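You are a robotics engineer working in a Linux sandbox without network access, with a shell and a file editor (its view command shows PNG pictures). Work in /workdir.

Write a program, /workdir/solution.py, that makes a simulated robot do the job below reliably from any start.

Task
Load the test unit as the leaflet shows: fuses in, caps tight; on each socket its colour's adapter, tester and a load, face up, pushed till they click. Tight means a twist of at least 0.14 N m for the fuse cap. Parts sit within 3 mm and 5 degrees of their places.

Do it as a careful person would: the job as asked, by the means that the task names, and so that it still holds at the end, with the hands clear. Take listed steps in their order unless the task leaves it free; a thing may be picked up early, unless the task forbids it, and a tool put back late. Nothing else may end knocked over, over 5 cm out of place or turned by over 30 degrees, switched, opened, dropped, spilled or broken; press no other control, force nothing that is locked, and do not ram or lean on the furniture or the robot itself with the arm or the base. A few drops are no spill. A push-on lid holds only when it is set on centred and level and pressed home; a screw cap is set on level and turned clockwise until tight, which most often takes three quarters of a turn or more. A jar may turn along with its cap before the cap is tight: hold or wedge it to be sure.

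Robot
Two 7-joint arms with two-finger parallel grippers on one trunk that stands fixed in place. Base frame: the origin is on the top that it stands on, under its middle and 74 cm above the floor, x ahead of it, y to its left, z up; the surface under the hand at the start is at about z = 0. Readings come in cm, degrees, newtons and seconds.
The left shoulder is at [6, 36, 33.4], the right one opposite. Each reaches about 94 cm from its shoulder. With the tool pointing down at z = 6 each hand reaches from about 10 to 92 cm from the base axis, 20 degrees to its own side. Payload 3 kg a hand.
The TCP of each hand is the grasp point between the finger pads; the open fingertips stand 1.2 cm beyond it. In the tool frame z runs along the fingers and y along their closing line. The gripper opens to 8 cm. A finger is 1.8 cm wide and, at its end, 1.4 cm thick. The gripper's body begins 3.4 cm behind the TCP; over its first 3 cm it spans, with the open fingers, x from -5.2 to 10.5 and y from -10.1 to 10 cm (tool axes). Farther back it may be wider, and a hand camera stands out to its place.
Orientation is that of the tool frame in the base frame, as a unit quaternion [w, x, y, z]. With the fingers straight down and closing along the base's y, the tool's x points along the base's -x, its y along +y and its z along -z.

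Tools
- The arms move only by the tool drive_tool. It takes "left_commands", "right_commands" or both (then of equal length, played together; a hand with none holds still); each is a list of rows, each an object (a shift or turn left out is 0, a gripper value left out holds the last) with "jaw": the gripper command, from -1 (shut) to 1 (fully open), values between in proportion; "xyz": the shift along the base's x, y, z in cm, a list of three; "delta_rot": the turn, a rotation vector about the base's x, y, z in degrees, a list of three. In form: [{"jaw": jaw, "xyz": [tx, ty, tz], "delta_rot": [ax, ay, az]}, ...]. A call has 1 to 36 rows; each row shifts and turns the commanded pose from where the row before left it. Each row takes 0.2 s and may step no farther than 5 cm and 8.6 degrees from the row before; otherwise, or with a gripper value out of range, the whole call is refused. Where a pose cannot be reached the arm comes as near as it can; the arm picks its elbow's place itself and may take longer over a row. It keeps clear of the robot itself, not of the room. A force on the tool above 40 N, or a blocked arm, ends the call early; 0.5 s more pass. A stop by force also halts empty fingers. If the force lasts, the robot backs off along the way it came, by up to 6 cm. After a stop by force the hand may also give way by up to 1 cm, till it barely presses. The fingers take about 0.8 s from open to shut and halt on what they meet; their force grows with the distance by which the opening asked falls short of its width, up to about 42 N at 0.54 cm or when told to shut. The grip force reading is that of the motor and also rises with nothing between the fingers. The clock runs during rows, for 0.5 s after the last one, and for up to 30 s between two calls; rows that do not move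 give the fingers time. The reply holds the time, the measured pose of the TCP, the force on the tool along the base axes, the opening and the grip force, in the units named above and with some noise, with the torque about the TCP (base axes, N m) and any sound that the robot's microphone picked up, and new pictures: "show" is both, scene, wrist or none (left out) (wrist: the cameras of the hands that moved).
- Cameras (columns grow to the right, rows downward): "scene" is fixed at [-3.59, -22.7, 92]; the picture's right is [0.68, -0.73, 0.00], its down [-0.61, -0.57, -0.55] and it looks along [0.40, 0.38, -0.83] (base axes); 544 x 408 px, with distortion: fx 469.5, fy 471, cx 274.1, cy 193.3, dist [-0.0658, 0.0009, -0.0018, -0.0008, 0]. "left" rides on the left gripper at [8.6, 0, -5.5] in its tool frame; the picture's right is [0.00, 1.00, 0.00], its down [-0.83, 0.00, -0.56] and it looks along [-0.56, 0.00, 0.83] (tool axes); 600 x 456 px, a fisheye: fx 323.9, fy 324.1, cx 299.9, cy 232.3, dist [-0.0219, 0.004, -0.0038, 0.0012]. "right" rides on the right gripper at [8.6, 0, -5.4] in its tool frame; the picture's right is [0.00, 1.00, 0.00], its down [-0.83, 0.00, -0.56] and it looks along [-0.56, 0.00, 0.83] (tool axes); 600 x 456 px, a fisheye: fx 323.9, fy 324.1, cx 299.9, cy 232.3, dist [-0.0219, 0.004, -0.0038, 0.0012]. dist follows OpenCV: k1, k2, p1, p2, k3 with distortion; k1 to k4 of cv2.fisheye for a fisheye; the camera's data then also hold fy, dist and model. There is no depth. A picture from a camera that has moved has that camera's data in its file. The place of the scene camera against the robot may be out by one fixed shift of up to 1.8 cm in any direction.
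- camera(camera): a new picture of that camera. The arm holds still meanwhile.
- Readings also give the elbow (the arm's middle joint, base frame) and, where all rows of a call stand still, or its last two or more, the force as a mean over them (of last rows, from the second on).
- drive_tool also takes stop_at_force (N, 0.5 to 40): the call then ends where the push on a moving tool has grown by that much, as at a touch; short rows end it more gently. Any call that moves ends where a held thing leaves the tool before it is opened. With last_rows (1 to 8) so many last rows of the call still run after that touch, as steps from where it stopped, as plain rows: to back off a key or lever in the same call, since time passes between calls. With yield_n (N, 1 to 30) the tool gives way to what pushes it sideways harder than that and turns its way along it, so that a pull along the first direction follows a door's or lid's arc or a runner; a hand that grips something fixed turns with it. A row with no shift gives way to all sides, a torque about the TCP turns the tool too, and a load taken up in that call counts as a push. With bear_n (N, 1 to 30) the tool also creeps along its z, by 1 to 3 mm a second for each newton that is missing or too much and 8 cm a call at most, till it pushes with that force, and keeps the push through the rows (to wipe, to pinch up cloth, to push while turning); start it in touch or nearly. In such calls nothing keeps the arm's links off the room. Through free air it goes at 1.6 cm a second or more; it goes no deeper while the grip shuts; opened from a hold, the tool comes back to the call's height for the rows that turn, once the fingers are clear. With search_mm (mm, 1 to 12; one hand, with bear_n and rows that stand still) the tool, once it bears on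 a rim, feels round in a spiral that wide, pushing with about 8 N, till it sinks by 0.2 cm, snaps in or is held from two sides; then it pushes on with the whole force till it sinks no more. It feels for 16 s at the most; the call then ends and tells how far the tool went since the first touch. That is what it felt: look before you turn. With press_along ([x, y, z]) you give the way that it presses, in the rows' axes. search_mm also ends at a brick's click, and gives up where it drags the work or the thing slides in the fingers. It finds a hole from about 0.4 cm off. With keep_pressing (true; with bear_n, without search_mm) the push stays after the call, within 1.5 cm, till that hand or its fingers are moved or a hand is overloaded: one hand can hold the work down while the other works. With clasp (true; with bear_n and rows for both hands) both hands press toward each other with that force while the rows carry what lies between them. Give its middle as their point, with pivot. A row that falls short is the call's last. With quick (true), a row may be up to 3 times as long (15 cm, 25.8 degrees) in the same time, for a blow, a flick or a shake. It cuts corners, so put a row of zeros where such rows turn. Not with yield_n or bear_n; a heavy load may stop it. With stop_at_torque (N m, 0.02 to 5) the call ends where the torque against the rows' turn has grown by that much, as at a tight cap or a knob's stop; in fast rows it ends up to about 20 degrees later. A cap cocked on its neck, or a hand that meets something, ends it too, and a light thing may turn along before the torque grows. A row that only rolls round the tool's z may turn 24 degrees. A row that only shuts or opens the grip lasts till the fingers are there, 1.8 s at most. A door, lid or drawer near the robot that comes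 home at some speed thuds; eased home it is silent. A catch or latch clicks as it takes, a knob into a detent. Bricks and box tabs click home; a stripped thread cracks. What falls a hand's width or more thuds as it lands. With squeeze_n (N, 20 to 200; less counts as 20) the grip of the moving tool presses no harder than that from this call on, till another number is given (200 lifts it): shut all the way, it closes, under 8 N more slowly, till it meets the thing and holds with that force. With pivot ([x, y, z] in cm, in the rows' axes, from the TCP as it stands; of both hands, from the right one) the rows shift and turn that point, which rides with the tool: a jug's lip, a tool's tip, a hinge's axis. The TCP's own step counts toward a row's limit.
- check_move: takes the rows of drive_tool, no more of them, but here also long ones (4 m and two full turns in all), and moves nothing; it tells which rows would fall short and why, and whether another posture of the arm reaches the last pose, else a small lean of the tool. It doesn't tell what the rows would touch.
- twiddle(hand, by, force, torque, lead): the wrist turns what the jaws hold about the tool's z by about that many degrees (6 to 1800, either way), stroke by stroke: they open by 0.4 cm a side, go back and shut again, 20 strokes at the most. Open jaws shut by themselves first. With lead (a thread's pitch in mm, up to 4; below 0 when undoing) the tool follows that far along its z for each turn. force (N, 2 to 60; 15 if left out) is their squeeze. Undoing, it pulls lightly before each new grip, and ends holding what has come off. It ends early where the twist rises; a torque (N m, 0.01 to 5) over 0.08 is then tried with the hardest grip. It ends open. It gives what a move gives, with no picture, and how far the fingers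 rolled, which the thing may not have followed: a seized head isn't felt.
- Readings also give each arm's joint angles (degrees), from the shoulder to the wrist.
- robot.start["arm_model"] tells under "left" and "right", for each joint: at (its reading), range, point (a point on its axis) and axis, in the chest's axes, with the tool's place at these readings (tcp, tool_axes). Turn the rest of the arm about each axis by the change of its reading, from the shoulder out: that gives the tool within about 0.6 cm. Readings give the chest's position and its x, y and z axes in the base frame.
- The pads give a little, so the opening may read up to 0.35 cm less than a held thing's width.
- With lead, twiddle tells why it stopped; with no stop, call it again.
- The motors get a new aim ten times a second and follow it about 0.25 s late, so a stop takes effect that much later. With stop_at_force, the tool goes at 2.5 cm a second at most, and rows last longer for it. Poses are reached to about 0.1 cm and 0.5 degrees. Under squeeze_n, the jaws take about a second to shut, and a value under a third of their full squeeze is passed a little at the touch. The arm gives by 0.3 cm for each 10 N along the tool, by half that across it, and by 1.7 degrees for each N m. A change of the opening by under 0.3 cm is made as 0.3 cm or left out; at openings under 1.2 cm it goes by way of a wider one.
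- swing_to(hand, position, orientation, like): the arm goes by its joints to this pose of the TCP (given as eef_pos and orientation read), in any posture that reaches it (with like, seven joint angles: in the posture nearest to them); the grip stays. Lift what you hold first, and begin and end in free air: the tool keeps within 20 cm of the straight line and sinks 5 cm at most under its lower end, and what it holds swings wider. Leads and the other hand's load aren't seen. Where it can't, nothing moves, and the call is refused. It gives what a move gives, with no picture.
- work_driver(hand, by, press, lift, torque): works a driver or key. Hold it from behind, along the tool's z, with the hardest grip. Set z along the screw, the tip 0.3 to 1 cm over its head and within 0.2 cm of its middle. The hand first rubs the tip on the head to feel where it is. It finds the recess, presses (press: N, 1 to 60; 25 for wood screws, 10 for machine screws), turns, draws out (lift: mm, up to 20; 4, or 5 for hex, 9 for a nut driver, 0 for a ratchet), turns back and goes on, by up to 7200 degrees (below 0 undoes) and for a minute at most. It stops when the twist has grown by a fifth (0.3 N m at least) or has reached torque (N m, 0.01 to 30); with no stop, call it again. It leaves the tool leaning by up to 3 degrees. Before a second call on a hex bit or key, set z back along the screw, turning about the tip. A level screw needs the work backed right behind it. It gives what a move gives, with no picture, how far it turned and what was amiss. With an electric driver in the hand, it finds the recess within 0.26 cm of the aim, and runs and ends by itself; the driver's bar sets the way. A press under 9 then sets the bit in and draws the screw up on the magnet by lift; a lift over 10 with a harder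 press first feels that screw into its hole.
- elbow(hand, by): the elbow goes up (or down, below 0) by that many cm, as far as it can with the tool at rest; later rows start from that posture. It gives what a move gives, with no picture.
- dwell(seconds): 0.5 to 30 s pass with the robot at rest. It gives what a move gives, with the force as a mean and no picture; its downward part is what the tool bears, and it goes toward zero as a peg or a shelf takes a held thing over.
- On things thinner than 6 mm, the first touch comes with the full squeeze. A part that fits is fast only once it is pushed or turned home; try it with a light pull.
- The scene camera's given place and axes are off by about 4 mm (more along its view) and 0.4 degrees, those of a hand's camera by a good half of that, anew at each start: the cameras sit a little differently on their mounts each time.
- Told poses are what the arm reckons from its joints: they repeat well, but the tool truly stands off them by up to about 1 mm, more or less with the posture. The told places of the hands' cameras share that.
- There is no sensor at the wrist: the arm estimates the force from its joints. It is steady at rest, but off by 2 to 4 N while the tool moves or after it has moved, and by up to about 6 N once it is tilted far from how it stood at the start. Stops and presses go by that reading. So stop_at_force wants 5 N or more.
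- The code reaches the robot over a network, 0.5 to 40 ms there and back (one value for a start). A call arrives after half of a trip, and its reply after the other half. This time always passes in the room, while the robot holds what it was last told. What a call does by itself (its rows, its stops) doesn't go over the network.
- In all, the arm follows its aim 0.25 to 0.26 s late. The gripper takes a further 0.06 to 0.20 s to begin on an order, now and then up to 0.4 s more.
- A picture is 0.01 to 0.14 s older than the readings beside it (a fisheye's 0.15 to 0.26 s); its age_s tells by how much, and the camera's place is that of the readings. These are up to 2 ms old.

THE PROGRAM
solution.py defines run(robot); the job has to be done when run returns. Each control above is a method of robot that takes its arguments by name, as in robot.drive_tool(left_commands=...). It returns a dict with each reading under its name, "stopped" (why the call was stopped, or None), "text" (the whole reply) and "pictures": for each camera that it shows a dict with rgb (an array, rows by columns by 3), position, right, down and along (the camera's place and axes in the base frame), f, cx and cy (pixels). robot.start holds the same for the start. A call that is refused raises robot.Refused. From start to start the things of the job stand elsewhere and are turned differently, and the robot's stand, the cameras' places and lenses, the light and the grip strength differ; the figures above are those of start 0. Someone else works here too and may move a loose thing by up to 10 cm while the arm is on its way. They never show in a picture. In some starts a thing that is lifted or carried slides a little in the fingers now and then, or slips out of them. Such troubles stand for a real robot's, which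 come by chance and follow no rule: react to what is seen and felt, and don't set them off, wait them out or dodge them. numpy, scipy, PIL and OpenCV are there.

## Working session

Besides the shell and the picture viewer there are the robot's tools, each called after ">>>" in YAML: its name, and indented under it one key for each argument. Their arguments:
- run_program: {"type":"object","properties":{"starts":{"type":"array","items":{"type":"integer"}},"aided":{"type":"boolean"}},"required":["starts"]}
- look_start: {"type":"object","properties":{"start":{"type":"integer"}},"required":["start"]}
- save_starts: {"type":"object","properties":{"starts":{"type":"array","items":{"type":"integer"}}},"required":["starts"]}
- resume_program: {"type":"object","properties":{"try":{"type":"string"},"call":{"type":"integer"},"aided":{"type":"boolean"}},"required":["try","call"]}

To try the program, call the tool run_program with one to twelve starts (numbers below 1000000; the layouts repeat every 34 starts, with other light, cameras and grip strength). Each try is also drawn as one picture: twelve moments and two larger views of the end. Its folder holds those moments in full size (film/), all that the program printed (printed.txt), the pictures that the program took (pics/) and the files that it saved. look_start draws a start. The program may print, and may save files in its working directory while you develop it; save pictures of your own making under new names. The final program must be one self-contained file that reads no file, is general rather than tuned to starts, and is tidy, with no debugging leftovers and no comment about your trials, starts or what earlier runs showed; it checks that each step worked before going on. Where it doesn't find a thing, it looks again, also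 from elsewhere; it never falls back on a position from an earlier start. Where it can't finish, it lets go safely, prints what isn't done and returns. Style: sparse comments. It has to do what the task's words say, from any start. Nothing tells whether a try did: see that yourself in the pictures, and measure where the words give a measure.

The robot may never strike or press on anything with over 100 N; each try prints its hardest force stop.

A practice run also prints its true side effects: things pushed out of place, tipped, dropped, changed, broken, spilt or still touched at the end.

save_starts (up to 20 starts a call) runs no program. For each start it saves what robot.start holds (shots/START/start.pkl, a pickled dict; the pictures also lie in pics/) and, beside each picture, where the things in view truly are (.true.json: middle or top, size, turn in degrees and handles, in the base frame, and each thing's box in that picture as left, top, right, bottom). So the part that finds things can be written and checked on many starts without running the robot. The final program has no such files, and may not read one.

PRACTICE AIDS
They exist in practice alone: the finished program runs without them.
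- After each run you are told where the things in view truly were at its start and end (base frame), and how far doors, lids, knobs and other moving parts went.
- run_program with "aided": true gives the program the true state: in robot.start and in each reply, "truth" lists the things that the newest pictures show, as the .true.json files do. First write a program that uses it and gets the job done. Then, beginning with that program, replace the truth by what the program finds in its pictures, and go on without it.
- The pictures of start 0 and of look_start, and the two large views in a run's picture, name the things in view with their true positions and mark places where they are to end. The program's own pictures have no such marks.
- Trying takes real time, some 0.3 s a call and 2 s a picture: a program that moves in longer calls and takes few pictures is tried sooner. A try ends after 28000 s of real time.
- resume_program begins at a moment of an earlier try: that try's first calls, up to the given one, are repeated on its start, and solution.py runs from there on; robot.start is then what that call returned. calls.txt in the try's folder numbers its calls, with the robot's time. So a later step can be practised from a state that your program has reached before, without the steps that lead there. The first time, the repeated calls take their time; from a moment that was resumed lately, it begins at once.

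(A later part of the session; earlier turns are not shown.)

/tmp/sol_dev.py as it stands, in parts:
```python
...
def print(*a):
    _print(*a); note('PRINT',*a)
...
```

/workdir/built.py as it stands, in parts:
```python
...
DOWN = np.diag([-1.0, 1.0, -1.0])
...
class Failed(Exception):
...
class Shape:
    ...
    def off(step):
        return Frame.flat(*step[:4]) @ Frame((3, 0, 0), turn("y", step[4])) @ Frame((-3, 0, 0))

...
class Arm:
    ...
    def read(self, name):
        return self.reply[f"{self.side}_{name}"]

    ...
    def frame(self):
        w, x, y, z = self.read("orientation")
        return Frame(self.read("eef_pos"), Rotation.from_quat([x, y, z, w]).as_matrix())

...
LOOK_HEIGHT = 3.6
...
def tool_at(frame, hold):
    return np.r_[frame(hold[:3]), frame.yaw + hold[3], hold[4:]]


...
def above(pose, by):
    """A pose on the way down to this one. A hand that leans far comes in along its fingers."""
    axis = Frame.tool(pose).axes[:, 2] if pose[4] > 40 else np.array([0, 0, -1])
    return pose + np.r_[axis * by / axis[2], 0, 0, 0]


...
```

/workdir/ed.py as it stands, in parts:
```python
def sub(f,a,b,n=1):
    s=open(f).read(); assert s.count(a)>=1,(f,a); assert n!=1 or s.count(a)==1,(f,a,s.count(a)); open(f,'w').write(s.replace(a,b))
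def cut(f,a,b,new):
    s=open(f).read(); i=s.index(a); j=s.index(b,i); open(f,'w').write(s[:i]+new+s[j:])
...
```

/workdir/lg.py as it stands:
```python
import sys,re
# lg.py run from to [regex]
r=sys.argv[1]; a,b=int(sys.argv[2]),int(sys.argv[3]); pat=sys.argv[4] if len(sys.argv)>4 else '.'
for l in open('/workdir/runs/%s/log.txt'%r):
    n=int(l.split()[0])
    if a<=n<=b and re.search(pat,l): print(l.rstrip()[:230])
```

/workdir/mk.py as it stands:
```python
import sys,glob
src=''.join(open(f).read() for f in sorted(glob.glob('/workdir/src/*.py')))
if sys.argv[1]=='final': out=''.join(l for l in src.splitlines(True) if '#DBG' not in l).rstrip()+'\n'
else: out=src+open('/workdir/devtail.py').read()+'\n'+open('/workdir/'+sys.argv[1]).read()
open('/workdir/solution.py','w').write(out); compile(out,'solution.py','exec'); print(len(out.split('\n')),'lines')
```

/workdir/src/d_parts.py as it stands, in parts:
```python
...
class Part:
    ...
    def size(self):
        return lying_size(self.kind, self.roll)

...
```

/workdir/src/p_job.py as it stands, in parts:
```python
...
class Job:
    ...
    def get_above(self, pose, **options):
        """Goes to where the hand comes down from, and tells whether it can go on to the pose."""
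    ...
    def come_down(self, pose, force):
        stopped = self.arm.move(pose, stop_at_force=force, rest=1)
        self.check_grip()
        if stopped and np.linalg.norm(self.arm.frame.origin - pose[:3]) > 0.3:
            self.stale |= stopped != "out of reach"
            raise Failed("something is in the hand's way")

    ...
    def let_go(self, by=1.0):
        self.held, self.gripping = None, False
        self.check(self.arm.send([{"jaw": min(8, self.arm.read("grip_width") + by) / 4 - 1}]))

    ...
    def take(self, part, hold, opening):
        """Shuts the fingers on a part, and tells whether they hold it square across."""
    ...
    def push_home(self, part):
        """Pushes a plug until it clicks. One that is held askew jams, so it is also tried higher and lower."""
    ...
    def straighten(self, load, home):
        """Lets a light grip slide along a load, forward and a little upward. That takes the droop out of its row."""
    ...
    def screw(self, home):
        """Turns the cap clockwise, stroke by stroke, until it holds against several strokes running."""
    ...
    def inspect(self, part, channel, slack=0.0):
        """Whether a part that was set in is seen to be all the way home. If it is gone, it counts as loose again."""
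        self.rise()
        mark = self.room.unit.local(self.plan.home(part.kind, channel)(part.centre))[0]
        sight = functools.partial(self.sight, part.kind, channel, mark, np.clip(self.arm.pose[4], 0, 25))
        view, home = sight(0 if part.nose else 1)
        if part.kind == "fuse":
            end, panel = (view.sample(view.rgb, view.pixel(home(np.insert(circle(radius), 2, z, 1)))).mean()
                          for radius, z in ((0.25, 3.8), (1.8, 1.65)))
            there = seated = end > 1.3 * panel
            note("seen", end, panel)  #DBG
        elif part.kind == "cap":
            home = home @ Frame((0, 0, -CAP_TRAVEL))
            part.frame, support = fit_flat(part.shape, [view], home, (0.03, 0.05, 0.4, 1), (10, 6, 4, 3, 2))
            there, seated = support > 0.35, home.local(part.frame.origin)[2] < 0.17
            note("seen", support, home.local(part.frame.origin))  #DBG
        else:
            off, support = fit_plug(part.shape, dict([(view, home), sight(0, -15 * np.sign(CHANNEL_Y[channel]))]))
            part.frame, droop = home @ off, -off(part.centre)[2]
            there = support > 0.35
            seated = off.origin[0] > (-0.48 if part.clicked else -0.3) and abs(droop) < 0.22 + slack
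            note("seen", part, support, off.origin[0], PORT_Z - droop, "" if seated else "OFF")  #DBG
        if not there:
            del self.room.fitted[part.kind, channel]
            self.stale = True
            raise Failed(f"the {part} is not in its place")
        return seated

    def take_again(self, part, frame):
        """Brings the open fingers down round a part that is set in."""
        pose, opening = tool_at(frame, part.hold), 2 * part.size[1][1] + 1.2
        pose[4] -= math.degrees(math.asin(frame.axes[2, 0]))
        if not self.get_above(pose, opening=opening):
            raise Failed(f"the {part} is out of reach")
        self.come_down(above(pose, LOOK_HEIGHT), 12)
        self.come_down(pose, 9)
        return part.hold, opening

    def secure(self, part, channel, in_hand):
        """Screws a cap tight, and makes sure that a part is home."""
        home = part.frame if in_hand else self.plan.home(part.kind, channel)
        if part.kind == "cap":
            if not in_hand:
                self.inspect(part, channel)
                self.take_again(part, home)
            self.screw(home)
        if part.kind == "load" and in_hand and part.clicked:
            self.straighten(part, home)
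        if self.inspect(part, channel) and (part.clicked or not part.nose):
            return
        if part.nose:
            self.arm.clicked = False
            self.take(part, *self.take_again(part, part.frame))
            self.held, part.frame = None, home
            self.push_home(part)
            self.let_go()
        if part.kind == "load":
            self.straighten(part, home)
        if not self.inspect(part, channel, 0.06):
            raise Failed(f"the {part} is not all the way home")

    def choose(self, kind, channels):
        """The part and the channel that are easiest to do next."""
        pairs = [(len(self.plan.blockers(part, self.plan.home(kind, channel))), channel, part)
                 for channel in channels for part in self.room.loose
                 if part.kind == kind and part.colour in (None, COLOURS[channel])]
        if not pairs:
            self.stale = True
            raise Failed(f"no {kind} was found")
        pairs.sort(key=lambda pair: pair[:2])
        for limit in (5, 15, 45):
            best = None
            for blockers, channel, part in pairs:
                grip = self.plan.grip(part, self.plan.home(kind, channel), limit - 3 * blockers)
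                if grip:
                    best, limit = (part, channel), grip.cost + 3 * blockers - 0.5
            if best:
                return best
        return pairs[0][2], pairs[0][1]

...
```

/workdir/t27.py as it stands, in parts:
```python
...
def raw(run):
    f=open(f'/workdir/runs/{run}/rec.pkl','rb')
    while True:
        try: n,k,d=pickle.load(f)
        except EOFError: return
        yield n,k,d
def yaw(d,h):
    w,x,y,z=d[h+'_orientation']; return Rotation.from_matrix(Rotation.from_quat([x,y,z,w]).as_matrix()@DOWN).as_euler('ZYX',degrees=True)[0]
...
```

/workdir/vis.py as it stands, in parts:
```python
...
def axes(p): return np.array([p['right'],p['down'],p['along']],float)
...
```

```bash
cd /workdir; for r in runs/054_*; do echo $(basename $r); grep -E "stroke|seen load|OFF|PRINT.*load" $r/log.txt | cut -c1-110; done
```

```text
054_start102
795 1061 stroke load [-1.23 0.02 0.19] [-17.4 0.4 0.8]
801 1067 seen load 0.83 -0.23 3.11 
823 1095 stroke load [-1.22 0.05 0.24] [-17.7 3.5 1.4]
829 1100 seen load 0.81 -0.25 3.03 
851 1128 stroke load [-1.21 0.11 0.24] [-17.9 -0.3 1.1]
858 1135 seen load 0.88 -0.24 3.06 
896 1203 stroke load [-1.18 0.06 0.26] [-16.1 0.2 -1.1]
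902 1208 seen load 0.91 -0.26 2.97 
903 1209 PRINT The test unit is loaded.
054_start103
728 971 stroke load [-1.34 0.01 0.21] [-21.1 -2.3 -0.4]
734 976 seen load 0.90 -0.23 3.10 
772 1033 stroke load [-1.37 0.02 0.22] [-20.8 -3.1 1.2]
778 1038 seen load 0.83 -0.25 3.09 
817 1100 stroke load [-1.15 0.02 0.31] [-19.4 -4.6 1.4]
824 1108 seen load 0.90 -0.19 3.13 
865 1169 stroke load [-1.18 0.02 0.22] [-20.6 -5.1 1.8]
871 1174 seen load 0.87 -0.20 3.04 
872 1175 PRINT The test unit is loaded.
054_start104
725 963 stroke load [-1.27 -0.04 0.23] [-20.1 2.6 -0.2]
731 968 seen load 0.85 -0.25 3.08 
753 997 stroke load [-1.32 -0.09 0.2] [-18.2 0.4 0.4]
759 1002 seen load 0.78 -0.33 3.13 
795 1054 stroke load [-1.38 -0.13 0.2] [-20 0 0.6]
801 1059 seen load 0.80 -0.07 3.04 
841 1112 stroke load [-1.28 -0.08 0.25] [-18.2 0.6 1.4]
847 1117 seen load 0.83 -0.16 3.12 
848 1120 PRINT The test unit is loaded.
054_start105
940 1293 stroke load [-1.14 0.05 0.23] [-18.6 0.4 -0.5]
946 1298 seen load 0.89 -0.19 3.14 
968 1326 stroke load [-1.23 0.04 0.29] [-19.1 0.3 -1]
974 1330 seen load 0.83 -0.21 3.06 
996 1357 stroke load [-1.23 0.04 0.23] [-18.9 -0.9 -1.8]
1003 1366 seen load 0.95 -0.20 3.13 
1043 1435 stroke load [-1.14 0.03 0.22] [-17.5 0.3 -0.9]
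1049 1440 seen load 0.97 -0.20 3.13 
1050 1441 PRINT The test unit is loaded.
054_start106
770 1070 stroke load [-1.25 -0.02 0.26] [-16.3 0.3 -0.8]
776 1075 seen load 0.81 -0.22 3.12 
800 1110 stroke load [-1.32 -0.06 0.25] [-19.5 4.8 -1.4]
807 1116 seen load 0.80 -0.27 3.00 
845 1171 stroke load [-1.3 -0.04 0.24] [-21.1 1 -0.7]
852 1177 seen load 0.94 -0.22 3.10 
888 1230 stroke load [-1.34 0.01 0.2] [-17.9 3.5 -1.8]
894 1235 seen load 0.92 -0.27 3.06 
895 1238 PRINT The test unit is loaded.
054_start107
770 1044 stroke load [-1.21 0.05 0.21] [-17.3 -3.2 -0.5]
777 1053 seen load 0.86 -0.15 2.90 OFF
790 1073 stroke load [-2.22 -0.02 0.16] [0.7 -1.3 -0.6]
797 1082 seen load 0.88 -0.16 2.87 OFF
797 1082 PRINT green channel, load: the load is not all the way home
804 1092 seen load 0.85 -0.14 2.88 OFF
817 1111 stroke load [-1.26 -0 0.25] [-19.6 -4.4 -0.8]
825 1122 seen load 0.90 -0.15 3.02 
849 1154 stroke load [-1.29 0.03 0.22] [-20.1 -1 -1.8]
855 1158 seen load 0.87 -0.27 3.13 
877 1186 stroke load [-1.23 -0.04 0.26] [-18.2 -1.6 -0.2]
883 1191 seen load 0.86 -0.12 3.04 
921 1246 stroke load [-1.18 0.01 0.22] [-18.4 -1.6 -0.1]
927 1251 seen load 0.83 -0.26 3.11 
928 1252 PRINT The test unit is loaded.
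054_start108
715 951 stroke load [-1.17 0.02 0.26] [-15.3 0.5 1]
722 957 seen load 0.84 -0.20 3.06 
744 988 stroke load [-1.03 0.06 0.31] [-13.1 2.1 -1.5]
750 994 seen load 0.75 -0.20 3.11 
756 1003 PRINT green channel, load: something is in the hand's way
797 1058 stroke load [-1.06 0.03 0.22] [-15.1 2.8 -2.8]
803 1063 seen load 0.98 -0.25 3.00 
840 1115 stroke load [-1.14 0.04 0.22] [-14.6 3.2 -1.3]
847 1121 seen load 0.86 -0.28 3.07 
850 1126 PRINT The test unit is loaded.
054_start109
777 1075 stroke load [-1.07 -0.07 0.24] [-18.1 -2.1 -0.3]
783 1080 seen load 0.86 -0.28 3.01 
805 1109 stroke load [-1.15 -0.08 0.27] [-16.9 -0.4 0.1]
812 1115 seen load 0.75 -0.29 3.03 
836 1147 stroke load [-1.29 -0 0.32] [-19.4 -5 1.3]
843 1153 seen load 0.86 -0.21 2.87 OFF
854 1170 stroke load [-1.21 -0 0.34] [-18.5 -5.8 1.8]
860 1175 seen load 0.85 -0.19 2.89 OFF
860 1175 PRINT green channel, load: the load is not all the way home
864 1178 seen load 0.86 -0.18 2.92 OFF
875 1195 stroke load [-1.19 -0.03 0.34] [-18.5 -4.7 0.6]
881 1201 seen load 0.83 -0.20 2.99 
917 1252 stroke load [-1.26 -0.04 0.27] [-18.5 -2.4 0.1]
923 1257 seen load 0.92 -0.19 2.94 OFF
934 1274 stroke load [-1.17 -0.03 0.3] [-17.6 -4.1 0.8]
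940 1279 seen load 0.87 -0.18 3.07 
941 1280 PRINT The test unit is loaded.
054_start110
853 1145 stroke load [-1.29 0.04 0.26] [-19.4 1.6 0]
859 1150 seen load 0.81 -0.21 3.09 
881 1179 stroke load [-1.23 0.09 0.21] [-19.4 1.4 -0.3]
887 1184 seen load 0.75 -0.26 3.09 
909 1212 stroke load [-1.27 0.06 0.18] [-19.6 2.3 -0.6]
916 1218 seen load 0.89 -0.27 3.09 
973 1296 stroke load [-1.31 0.02 0.22] [-20.7 2 0.4]
979 1301 seen load 0.83 -0.20 3.08 
980 1302 PRINT The test unit is loaded.
054_start111
743 974 stroke load [-1.34 0.01 0.26] [-17.7 -0.3 -0.2]
750 980 seen load 0.73 -0.19 3.14 
772 1008 stroke load [-1.18 -0.07 0.2] [-19.8 1.9 -1.2]
779 1014 seen load 0.84 -0.23 3.10 
804 1047 stroke load [-1.24 -0.07 0.19] [-18 2.7 0.5]
810 1052 seen load 0.81 -0.06 3.14 
847 1102 stroke load [-1.37 0.03 0.23] [-18.8 2 -1.4]
853 1107 seen load 0.73 -0.16 3.13 
854 1108 PRINT The test unit is loaded.
054_start112
813 1126 stroke load [-1.19 0.04 0.28] [-16.4 3.8 0.3]
819 1130 seen load 0.81 -0.27 3.03 
842 1160 stroke load [-1.22 -0.01 0.24] [-17.2 0.1 0.4]
848 1167 seen load 0.82 -0.27 3.10 
885 1220 stroke load [-1.14 0.02 0.31] [-17.1 1.6 -2]
892 1230 seen load 0.89 -0.20 3.02 
935 1307 stroke load [-1.15 0.02 0.28] [-17.9 1.3 -0.8]
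941 1312 seen load 0.93 -0.21 2.97 
942 1313 PRINT The test unit is loaded.
054_start113
742 989 stroke load [-1.14 0.02 0.25] [-18.6 1.7 -2]
748 994 seen load 0.85 -0.24 3.08 
791 1051 stroke load [-1.13 -0.06 0.28] [-19.5 0.4 -0.2]
797 1056 seen load 0.84 -0.22 3.07 
806 1075 PRINT yellow channel, load: the load slipped out
866 1164 stroke load [-1.12 0.03 0.23] [-18.2 -1.2 -2]
873 1171 seen load 0.92 -0.22 3.08 
885 1197 PRINT yellow channel, load: the load slipped out
945 1286 stroke load [-1.09 -0.08 0.29] [-18.7 -0.2 -0.4]
952 1292 seen load 0.82 -0.28 3.10 
955 1297 PRINT The test unit is loaded.
```

```bash
cd /workdir; cat > t85.py <<'E'
from t27 import *
import glob,re,os
for run in sorted(glob.glob('runs/054_*')):
    run=os.path.basename(run)
    R=[(n,k,{a:b for a,b in d.items() if a!='pictures'}) for n,k,d in raw(run)]
    L=open(f'runs/{run}/log.txt').read().split('\n'); out=[]
    for j,l in enumerate(L):
        if 'stroke' in l:
            i=int(l.split()[0]); n,k,d=R[i]; h='left' if 'left_commands' in k else 'right'
            y=d[h+'_eef_pos'][1]
            def ch(d):
                T=sorted([t for t in d.get('truth') or [] if t['name'][:4] in('load',) and abs(t['centre'][1]-y)<1 and t['centre'][2]>2.5],key=lambda t:t['centre'][0])
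                return ' '.join('%.1f/%d'%(t['centre'][2],t['tilt']) for t in T)
            seen=next((m for m in L[j:j+8] if 'seen load' in m),'')
            s=int(seen.split()[0]) if seen else i+5
            last=next(R[q][2] for q in range(s,0,-1) if R[q][2].get('truth'))
            w,x,yy,z=d[h+'_orientation']; p=Rotation.from_matrix(Rotation.from_quat([x,yy,z,w]).as_matrix()@DOWN).as_euler('ZYX',degrees=True)[1]
            out.append('y%.0f p%.0f %s>%s>%s %s'%(y,p,ch(R[i-2][2]),ch(d),ch(last),' '.join(seen.split()[6:])))
    print(run[-3:],' | '.join(out))
E
python3 t85.py; python3 lg.py 054_start107 755 830; python3 lg.py 054_start108 750 760
```

```text
102 y31 p16 3.1/91>3.2/90>3.2/90 3.11 | y24 p15 3.1/91>3.1/90>3.1/91 3.03 | y16 p0 3.1/90>3.2/90>3.1/90 3.06 | y9 p0 >> 2.97
103 y31 p16 3.2/90>3.3/89>3.1/91 3.10 | y24 p16 3.2/90>3.3/89>3.0/91 3.09 | y16 p0 3.0/91>3.2/90>3.1/90 3.13 | y9 p0 >> 3.04
104 y-9 p0 >> 3.08 | y-16 p36 3.1/91>3.2/90>3.1/90 3.13 | y-24 p8 3.0/91>3.2/90>3.1/91 3.04 | y-31 p16 3.1/91>3.2/90>3.2/90 3.12
105 y31 p15 >> 3.14 | y24 p16 3.1/90>3.3/89>3.1/91 3.06 | y16 p0 3.2/90>3.2/90>3.1/91 3.13 | y9 p1 3.1/91>3.2/90>3.2/90 3.13
106 y-9 p25 3.1/90>3.2/90>3.2/90 3.12 | y-16 p0 3.1/90>3.3/89>3.1/91 3.00 | y-24 p16 3.1/91>3.2/90>3.2/90 3.10 | y-31 p16 >> 3.06
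107 y17 p0 3.1/91>3.2/90>3.0/91 2.90 OFF | y16 p-0 3.0/91>3.0/90>2.9/91 2.87 OFF | y16 p0 3.0/91>3.2/90>3.1/91 3.02 | y31 p16 >> 3.13 | y9 p0 3.1/90>3.2/90>3.1/91 3.04 | y24 p16 3.1/91>3.2/90>3.1/91 3.11
108 y31 p16 3.1/91>3.2/90>3.2/90 3.06 | y24 p25 >> 3.11 | y9 p0 3.1/90>3.2/90>3.1/91 3.00 | y16 p0 3.1/91>3.2/90>3.1/90 3.07
109 y-9 p0 >> 3.01 | y-16 p0 3.1/91>3.2/90>3.1/91 3.03 | y-24 p36 2.8/93>3.0/91>3.0/91 2.87 OFF | y-24 p36 2.7/93>3.0/91>3.0/91 2.89 OFF | y-24 p36 2.9/92>3.2/90>3.1/90 2.99 | y-31 p15 3.1/90>3.3/89>3.0/91 2.94 OFF | y-31 p16 3.0/91>3.2/90>3.2/90 3.07
110 y31 p15 >> 3.09 | y24 p15 3.1/91>3.2/90>3.2/90 3.09 | y16 p0 3.1/91>3.2/90>3.1/90 3.09 | y9 p25 3.1/91>3.1/90>3.1/90 3.08
111 y-9 p25 3.2/90>3.2/90>3.1/90 3.14 | y-16 p0 >> 3.10 | y-24 p8 3.1/91>3.2/90>3.2/90 3.14 | y-31 p16 3.1/90>3.2/90>3.1/90 3.13
112 y31 p16 3.1/90>3.3/89>3.1/90 3.03 | y24 p16 >> 3.10 | y16 p0 3.1/91>3.2/90>3.1/90 3.02 | y9 p0 3.1/91>3.2/90>3.1/91 2.97
113 y-9 p0 >> 3.08 | y-24 p15 2.9/92>3.1/90>3.1/90 3.07 | y-31 p16 3.1/90>3.2/90>3.1/90 3.08 | y-16 p0 3.1/91>3.2/90>3.1/91 3.10
755 1026 shut 2.77 -2.42 0.55
759 1029 sight 0.48 [-0.07 0.04 0.05] -0.33
759 1029 below 0.91 [-0.06 -0.11 0.01] 0.23
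759 1029 hand [0 0] 1.00
762 1033 hand [0 0] 1.00
764 1036 probe load [0 0] [0.53 0.07 -0.05] None
765 1038 at load [-0.18 -0.03 -0.13] snap
770 1044 stroke load [-1.21 0.05 0.21] [-17.3 -3.2 -0.5]
774 1048 sight 0.81 [0 -0.06 -0.01] -0.03
777 1053 sight 0.75 [-0.09 -0.07 -0.03] -0.04
777 1053 seen load 0.86 -0.15 2.90 OFF
784 1064 shut 2.77 -2.45 0.53
785 1067 at load [-0.12 -0.02 -0.42] None
790 1073 stroke load [-2.22 -0.02 0.16] [0.7 -1.3 -0.6]
794 1076 sight 0.80 [0.01 -0.08 0.01] -0.02
797 1082 sight 0.74 [-0.11 -0.09 -0.03] -0.05
797 1082 seen load 0.88 -0.16 2.87 OFF
797 1082 PRINT green channel, load: the load is not all the way home
801 1086 sight 0.80 [0.03 -0.06 -0.01] -0.01
804 1092 sight 0.74 [-0.1 -0.07 -0.04] -0.05
804 1092 seen load 0.85 -0.14 2.88 OFF
811 1103 shut 2.77 -2.42 0.57
812 1105 at load [-0.1 -0 -0.42] None
817 1111 stroke load [-1.26 -0 0.25] [-19.6 -4.4 -0.8]
822 1116 sight 0.80 [0.02 -0.06 0] -0.00
825 1122 sight 0.74 [-0.08 -0.09 -0.03] -0.03
825 1122 seen load 0.90 -0.15 3.02
825 1122 pick load [3.17 -27.61] 1.56 [-2.4 0 0.59 0 15 0] 4.30 True 0
750 994 sight 1.00 [-0.05 0.16 0.07] 0.04
750 994 seen load 0.75 -0.20 3.11
750 994 pick load [-11.03 -29.64] 2.20 [-3.2 0 0.5 0 0 0] 4.30 True 0
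754 1000 low 1 0.97 [-0.27 0.04 -0] -0.08
754 1000 face 1.17
756 1003 PRINT green channel, load: something is in the hand's way
```

```bash
cd /workdir; cat > t86.py <<'E'
from t27 import *
def dump(run,a,b):
    for i,(n,k,d) in enumerate(raw(run)):
        if a<=i<=b and 'time' in d:
            h=k.get('hand') or ('left' if 'left_commands' in k else 'right')
            print(i,n,{x:(len(v) if 'commands' in x else v) for x,v in k.items() if x not in('orientation','like','position')},d[h+'_eef_pos'],d[h+'_wrist_force'],d[h+'_joint angles'],d[h+'_grip_width'],(d['stopped'] or '')[:150])
        if i>b: break
if __name__=='__main__': dump(sys.argv[1],int(sys.argv[2]),int(sys.argv[3]))
E
python3 t86.py 054_start107 763 792; python3 t86.py 054_start108 751 758
```

```text
763 drive_tool {'left_commands': 2} [30.37, 16.31, 3.73] [-0.6, -0.1, 0.0] [42.0, 11.2, -0.1, 168.6, 10.5, 0.1, 31.1] 2.77 
764 drive_tool {'left_commands': 6, 'stop_at_force': 9} [31.2, 16.42, 3.7] [-0.5, -1.8, -0.4] [41.3, 11.6, -0.7, 167.5, 10.1, 1.2, 30.3] 2.77 stopped in row 6 (left hand): the force on the tool changed by as much as was asked; the commanded pose now lies on the row's line, as far along as th
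765 drive_tool {'left_commands': 8, 'bear_n': 25, 'press_along': [0.9999835641897865, -0.005733354191972018, 0.0]} [31.75, 16.45, 3.65] [-23.6, -4.3, 2.7] [40.2, 11.9, -0.5, 166.6, 9.8, 2.2, 29.4] 2.77 
766 drive_tool {'left_commands': 2} [31.75, 16.43, 3.9] [-12.1, -2.3, -4.6] [40.0, 11.4, -0.2, 167.0, 10.0, 1.7, 29.5] 2.77 
767 drive_tool {'left_commands': 1} [31.74, 16.4, 3.87] [1.7, 0.1, -1.2] [39.8, 11.5, 0.0, 166.9, 10.1, 1.8, 29.4] 3.74 
768 drive_tool {'left_commands': 2} [31.72, 16.41, 3.86] [0.6, -0.3, -1.5] [41.2, 11.6, -1.1, 167.2, 10.0, 0.7, 30.3] 3.74 
769 drive_tool {'left_commands': 1, 'squeeze_n': 20} [31.72, 16.38, 3.86] [1.2, -1.3, -1.4] [41.2, 11.6, -1.1, 167.2, 10.0, 0.7, 30.3] 2.77 
770 drive_tool {'left_commands': 6, 'stop_at_force': 33} [33.14, 16.52, 3.99] [-17.3, -3.2, -0.5] [40.8, 11.8, -2.7, 165.3, 8.7, 3.1, 28.5] 2.77 
771 drive_tool {'left_commands': 1} [33.13, 16.51, 3.97] [1.5, 0.5, -0.3] [40.8, 11.8, -2.7, 165.3, 8.7, 3.1, 28.5] 3.78 
772 drive_tool {'left_commands': 2} [33.74, 16.5, 13.0] [0.1, -0.3, -1.3] [47.2, -10.2, -13.9, 167.5, -7.8, 22.0, 40.3] 3.78 
773 drive_tool {'left_commands': 2} [34.59, 16.48, 12.44] [0.4, 1.0, -1.1] [47.4, -7.9, -14.5, 166.2, -6.7, 21.0, 39.2] 3.78 
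775 drive_tool {'left_commands': 5} [34.43, 31.45, 12.53] [1.0, -0.3, -1.1] [47.9, -23.6, -52.6, 173.7, -42.8, 27.7, 36.9] 3.78 
776 swing_to {'hand': 'left'} [34.4, 31.43, 12.52] [0.6, -0.7, 0.6] [-29.3, -23.5, 52.2, 173.8, 43.0, 27.5, -19.3] 3.78 
778 swing_to {'hand': 'left'} [34.41, 31.42, 12.53] [0.6, -0.8, 0.5] [-29.3, -23.5, 52.2, 173.8, 42.9, 27.5, -19.3] 3.78 
779 drive_tool {'left_commands': 4} [31.49, 16.34, 13.01] [0.4, 0.7, -0.5] [-16.6, -25.7, 69.1, 168.2, 49.8, 28.8, 5.4] 4.06 
780 swing_to {'hand': 'left'} [31.57, 16.36, 12.97] [-0.4, -1.5, 0.0] [45.2, -13.1, -9.9, 171.3, -12.2, 19.6, 47.1] 4.06 
782 drive_tool {'left_commands': 3, 'stop_at_force': 12} [31.81, 16.38, 7.01] [1.0, -0.4, 0.1] [44.1, 3.3, -9.6, 169.5, -14.6, 5.0, 49.1] 4.06 
783 drive_tool {'left_commands': 2, 'stop_at_force': 9} [31.8, 16.39, 3.4] [-0.2, -0.4, 1.1] [46.1, 13.4, -11.5, 167.4, -15.9, -3.1, 50.9] 4.06 
784 drive_tool {'left_commands': 1, 'squeeze_n': 200} [31.77, 16.38, 3.4] [-1.8, -1.8, 1.0] [43.4, 13.3, -9.2, 167.4, -16.1, -2.9, 50.5] 2.77 
785 drive_tool {'left_commands': 8, 'bear_n': 25, 'press_along': [0.9999835641897865, -0.005733354191972018, 0.0]} [31.78, 16.46, 3.34] [-25.6, -3.6, 2.6] [42.5, 13.4, -8.6, 167.2, -16.4, -2.3, 50.1] 2.77 
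786 drive_tool {'left_commands': 2} [31.82, 16.41, 3.81] [-11.5, -3.1, -4.5] [31.8, 11.7, 1.4, 166.8, -14.7, 1.4, 47.7] 2.77 
787 drive_tool {'left_commands': 1} [31.82, 16.4, 3.78] [0.5, -1.0, -2.0] [31.8, 11.8, 1.4, 166.8, -14.7, 1.3, 47.6] 3.74 
788 drive_tool {'left_commands': 2} [31.61, 16.52, 3.89] [0.9, -0.1, 0.8] [32.1, 11.5, 1.1, 167.4, -14.6, 0.4, 48.1] 3.74 
789 drive_tool {'left_commands': 1, 'squeeze_n': 20} [31.6, 16.47, 3.9] [1.0, -0.8, 0.9] [32.4, 11.5, 0.8, 167.4, -14.8, 0.4, 48.1] 2.77 
790 drive_tool {'left_commands': 6, 'stop_at_force': 33} [32.13, 16.45, 3.94] [0.7, -1.3, -0.6] [30.4, 11.5, 2.5, 166.5, -14.4, 2.0, 46.8] 2.77 stopped in row 6 (left hand): the force on the tool changed by as much as was asked; the commanded pose now lies on the row's line, as far along as th
791 drive_tool {'left_commands': 1} [32.13, 16.48, 3.94] [1.0, 0.7, -0.1] [30.6, 11.5, 2.3, 166.5, -14.3, 1.8, 47.1] 3.74 
792 drive_tool {'left_commands': 2} [31.96, 16.54, 12.94] [0.2, 0.1, -1.6] [24.8, -12.5, 14.4, 169.9, 8.2, 22.0, 31.3] 3.74 
751 drive_tool {'left_commands': 5} [32.95, -9.74, 13.04] [2.6, 0.4, -0.8] [42.6, 16.6, 16.4, 131.1, -8.4, 33.5, 60.8] 4.27 
753 drive_tool {'left_commands': 3, 'stop_at_force': 12} [32.95, -9.63, 5.13] [1.6, 2.6, -1.9] [45.5, 27.5, 12.3, 129.8, -13.7, 24.1, 64.6] 4.27 
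755 drive_tool {'left_commands': 1} [32.8, -9.59, 4.87] [4.0, 0.8, -0.8] [45.8, 27.6, 12.1, 130.3, -14.1, 22.9, 65.0] 4.27 
756 drive_tool {'left_commands': 2, 'stop_at_force': 9} [32.76, -9.78, 3.25] [2.1, 0.4, -0.5] [46.7, 30.1, 11.0, 129.8, -15.1, 20.2, 65.6] 4.27 stopped in row 1 (left hand): the force on the tool changed by as much as was asked; the commanded pose now lies on the row's line, as far along as th
757 drive_tool {'left_commands': 3} [32.79, -9.65, 12.93] [2.3, 0.3, -1.2] [42.5, 16.5, 16.5, 131.7, -8.2, 32.6, 60.6] 4.27 
758 drive_tool {'left_commands': 6} [45.64, -7.01, 23.91] [3.0, 2.2, -0.9] [29.1, 15.8, 14.1, 112.3, 17.6, 59.5, 63.0] 7.97 
```

```bash
cd /workdir; python3 - <<'E'
from t27 import *
for i,(n,k,d) in enumerate(raw('054_start108')):
    if i in (751,753,755,756,757):
        print(i,d['left_eef_pos'],'%.1f'%yaw(d,'left'),[(t['name'],t['centre'],t['yaw']) for t in d.get('truth') or [] if np.hypot(t['centre'][0]-33,t['centre'][1]+9.7)<12])
    if i>757: break
E
python3 lg.py 054_start108 756 800 | head -12
```

```text
751 [32.95, -9.74, 13.04] -4.5 [('load resistor', [34.5, -9.7, 1.0], -95.0)]
753 [32.95, -9.63, 5.13] -4.5 [('load resistor', [34.5, -9.7, 1.0], -95.0)]
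755 [32.8, -9.59, 4.87] -4.5 [('load resistor', [34.5, -9.7, 1.0], -95.0)]
756 [32.76, -9.78, 3.25] -4.8 [('load resistor', [34.5, -9.7, 1.0], -95.0)]
757 [32.79, -9.65, 12.93] -4.8 [('load resistor', [34.5, -9.7, 1.0], -95.0)]
756 1003 PRINT green channel, load: something is in the hand's way
775 1022 stock 2 {}  load 0.78 [ -2. -22.]
775 1022 pick load [-1.88 -21.52] 2.46 [-2.4 0 1 0 0 0] 4.30 True 0
779 1036 low 1 0.99 [-0.23 0.09 0.02] -0.75
779 1036 face 1.42
782 1040 shut 2.73 -2.45 0.96
786 1044 sight 0.41 [-0.11 0.02 -0.02] -0.02
786 1044 below 0.95 [-0.14 0.01 0.02] -0.08
786 1044 hand [0 0] 1.00
789 1047 hand [0 0] 1.00
791 1050 probe load [0 0] [0.42 0.02 -0.02] None
792 1052 at load [-0.35 0.07 -0.07] snap
```

```bash
cd /workdir; python3 - <<'E'
from ed import *
cut(J,"    def take_again(","    def choose(",'''    def take_again(self, part, frame):
        """Brings the open fingers down round a part that is set in, and returns their opening."""
        pose, opening = tool_at(frame, part.hold), 2 * part.size[1][1] + 1.2
        pose[4] -= math.degrees(math.asin(frame.axes[2, 0]))
        if not self.get_above(pose, opening=opening):
            raise Failed(f"the {part} is out of reach")
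        self.come_down(above(pose, LOOK_HEIGHT), 12)
        self.come_down(pose, 9)
        return opening

    def mend(self, plug, home):
        """Pushes a plug again that is not home. A load that only droops is just straightened."""
        opening = self.take_again(plug, plug.frame)
        if plug.kind != "load" or not plug.clicked:
            self.take(plug, plug.hold, opening)
            self.held, plug.frame, self.arm.clicked = None, home, False
            self.push_home(plug)
            self.let_go()
        if plug.kind == "load":
            self.straighten(plug, home)

    def secure(self, part, channel, in_hand):
        """Screws a cap tight, and makes sure that a part is home."""
        home = part.frame if in_hand else self.plan.home(part.kind, channel)
        if part.kind == "cap":
            if not in_hand:
                self.inspect(part, channel)
                self.take_again(part, home)
            self.screw(home)
        if part.kind == "load" and in_hand and part.clicked:
            self.straighten(part, home)
        if self.inspect(part, channel) and (part.clicked or not part.nose):
            return
        if part.nose:
            self.mend(part, home)
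        if not self.inspect(part, channel, 0.06):
            raise Failed(f"the {part} is not all the way home")

''')
sub(J,"""            there = support > 0.35
            seated = off.origin[0] > (-0.48 if part.clicked else -0.3) and abs(droop) < 0.22 + slack
""","""            there, part.clicked = support > 0.35, part.clicked and off.origin[0] > -0.48
            seated = (part.clicked or off.origin[0] > -0.3) and abs(droop) < 0.22 + slack
""")
E
sed -n '/def inspect/,/def take_again/p' src/p_job.py; sed -n '/def push_home/,/def feel/p' src/p_job.py
```

```text
    def inspect(self, part, channel, slack=0.0):
        """Whether a part that was set in is seen to be all the way home. If it is gone, it counts as loose again."""
        self.rise()
        mark = self.room.unit.local(self.plan.home(part.kind, channel)(part.centre))[0]
        sight = functools.partial(self.sight, part.kind, channel, mark, np.clip(self.arm.pose[4], 0, 25))
        view, home = sight(0 if part.nose else 1)
        if part.kind == "fuse":
            end, panel = (view.sample(view.rgb, view.pixel(home(np.insert(circle(radius), 2, z, 1)))).mean()
                          for radius, z in ((0.25, 3.8), (1.8, 1.65)))
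            there = seated = end > 1.3 * panel
            note("seen", end, panel)  #DBG
        elif part.kind == "cap":
            home = home @ Frame((0, 0, -CAP_TRAVEL))
            part.frame, support = fit_flat(part.shape, [view], home, (0.03, 0.05, 0.4, 1), (10, 6, 4, 3, 2))
            there, seated = support > 0.35, home.local(part.frame.origin)[2] < 0.17
            note("seen", support, home.local(part.frame.origin))  #DBG
        else:
            off, support = fit_plug(part.shape, dict([(view, home), sight(0, -15 * np.sign(CHANNEL_Y[channel]))]))
            part.frame, droop = home @ off, -off(part.centre)[2]
            there, part.clicked = support > 0.35, part.clicked and off.origin[0] > -0.48
            seated = (part.clicked or off.origin[0] > -0.3) and abs(droop) < 0.22 + slack
            note("seen", part, support, off.origin[0], PORT_Z - droop, "" if seated else "OFF")  #DBG
        if not there:
            del self.room.fitted[part.kind, channel]
            self.stale = True
            raise Failed(f"the {part} is not in its place")
        return seated

    def take_again(self, part, frame):
    def push_home(self, part):
        """Pushes a plug until it clicks. One that is held askew jams, so it is also tried higher and lower."""
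        for lift in (0, 0.3, -0.3, 0.6, 0):
            self.bear(25, part.frame.axes[:, 0])
            note("at", part, part.frame.local(self.arm.frame.origin) - self.hold[:3], self.arm.reply.get("heard"))  #DBG
            part.clicked |= self.arm.clicked
            if part.clicked:
                return self.line_up(part, 0)
            self.line_up(part, lift)

    def line_up(self, part, lift):
        """Eases the push and brings the held plug into line, for plugs have play and stay as they are left."""
        x = part.frame.local(self.arm.frame.origin)[0] - self.hold[0]
        self.go(tool_at(part.frame @ Frame((x - 0.3, 0, SAG[part.kind] + lift)), self.hold), rest=1)

    def straighten(self, load, home):
        """Lets a light grip slide along a load, forward and a little upward. That takes the droop out of its row."""
        start, end = (tool_at(home @ Frame(place), load.hold * (0, 1, 1, 1, 1, 1)) for place in STROKE)
        self.go(start, rest=1)
        self.shut(20)
        self.go(end, step=0.4, stop_at_force=33)
        note("stroke", load, home.local(self.arm.frame.origin) - load.hold[:3] * (0, 1, 1), self.arm.read("wrist_force"))  #DBG
        self.let_go()

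    def feel(self, pose, force):
```

```bash
cd /workdir; python3 mk.py final; awk 'length>120' solution.py | head; python3 -m pyflakes solution.py 2>/dev/null; grep -n "note(\|trace\|DBG" solution.py; cp -r src src_v8; cp solution.py final_v8.py
```

```text
1633 lines
```

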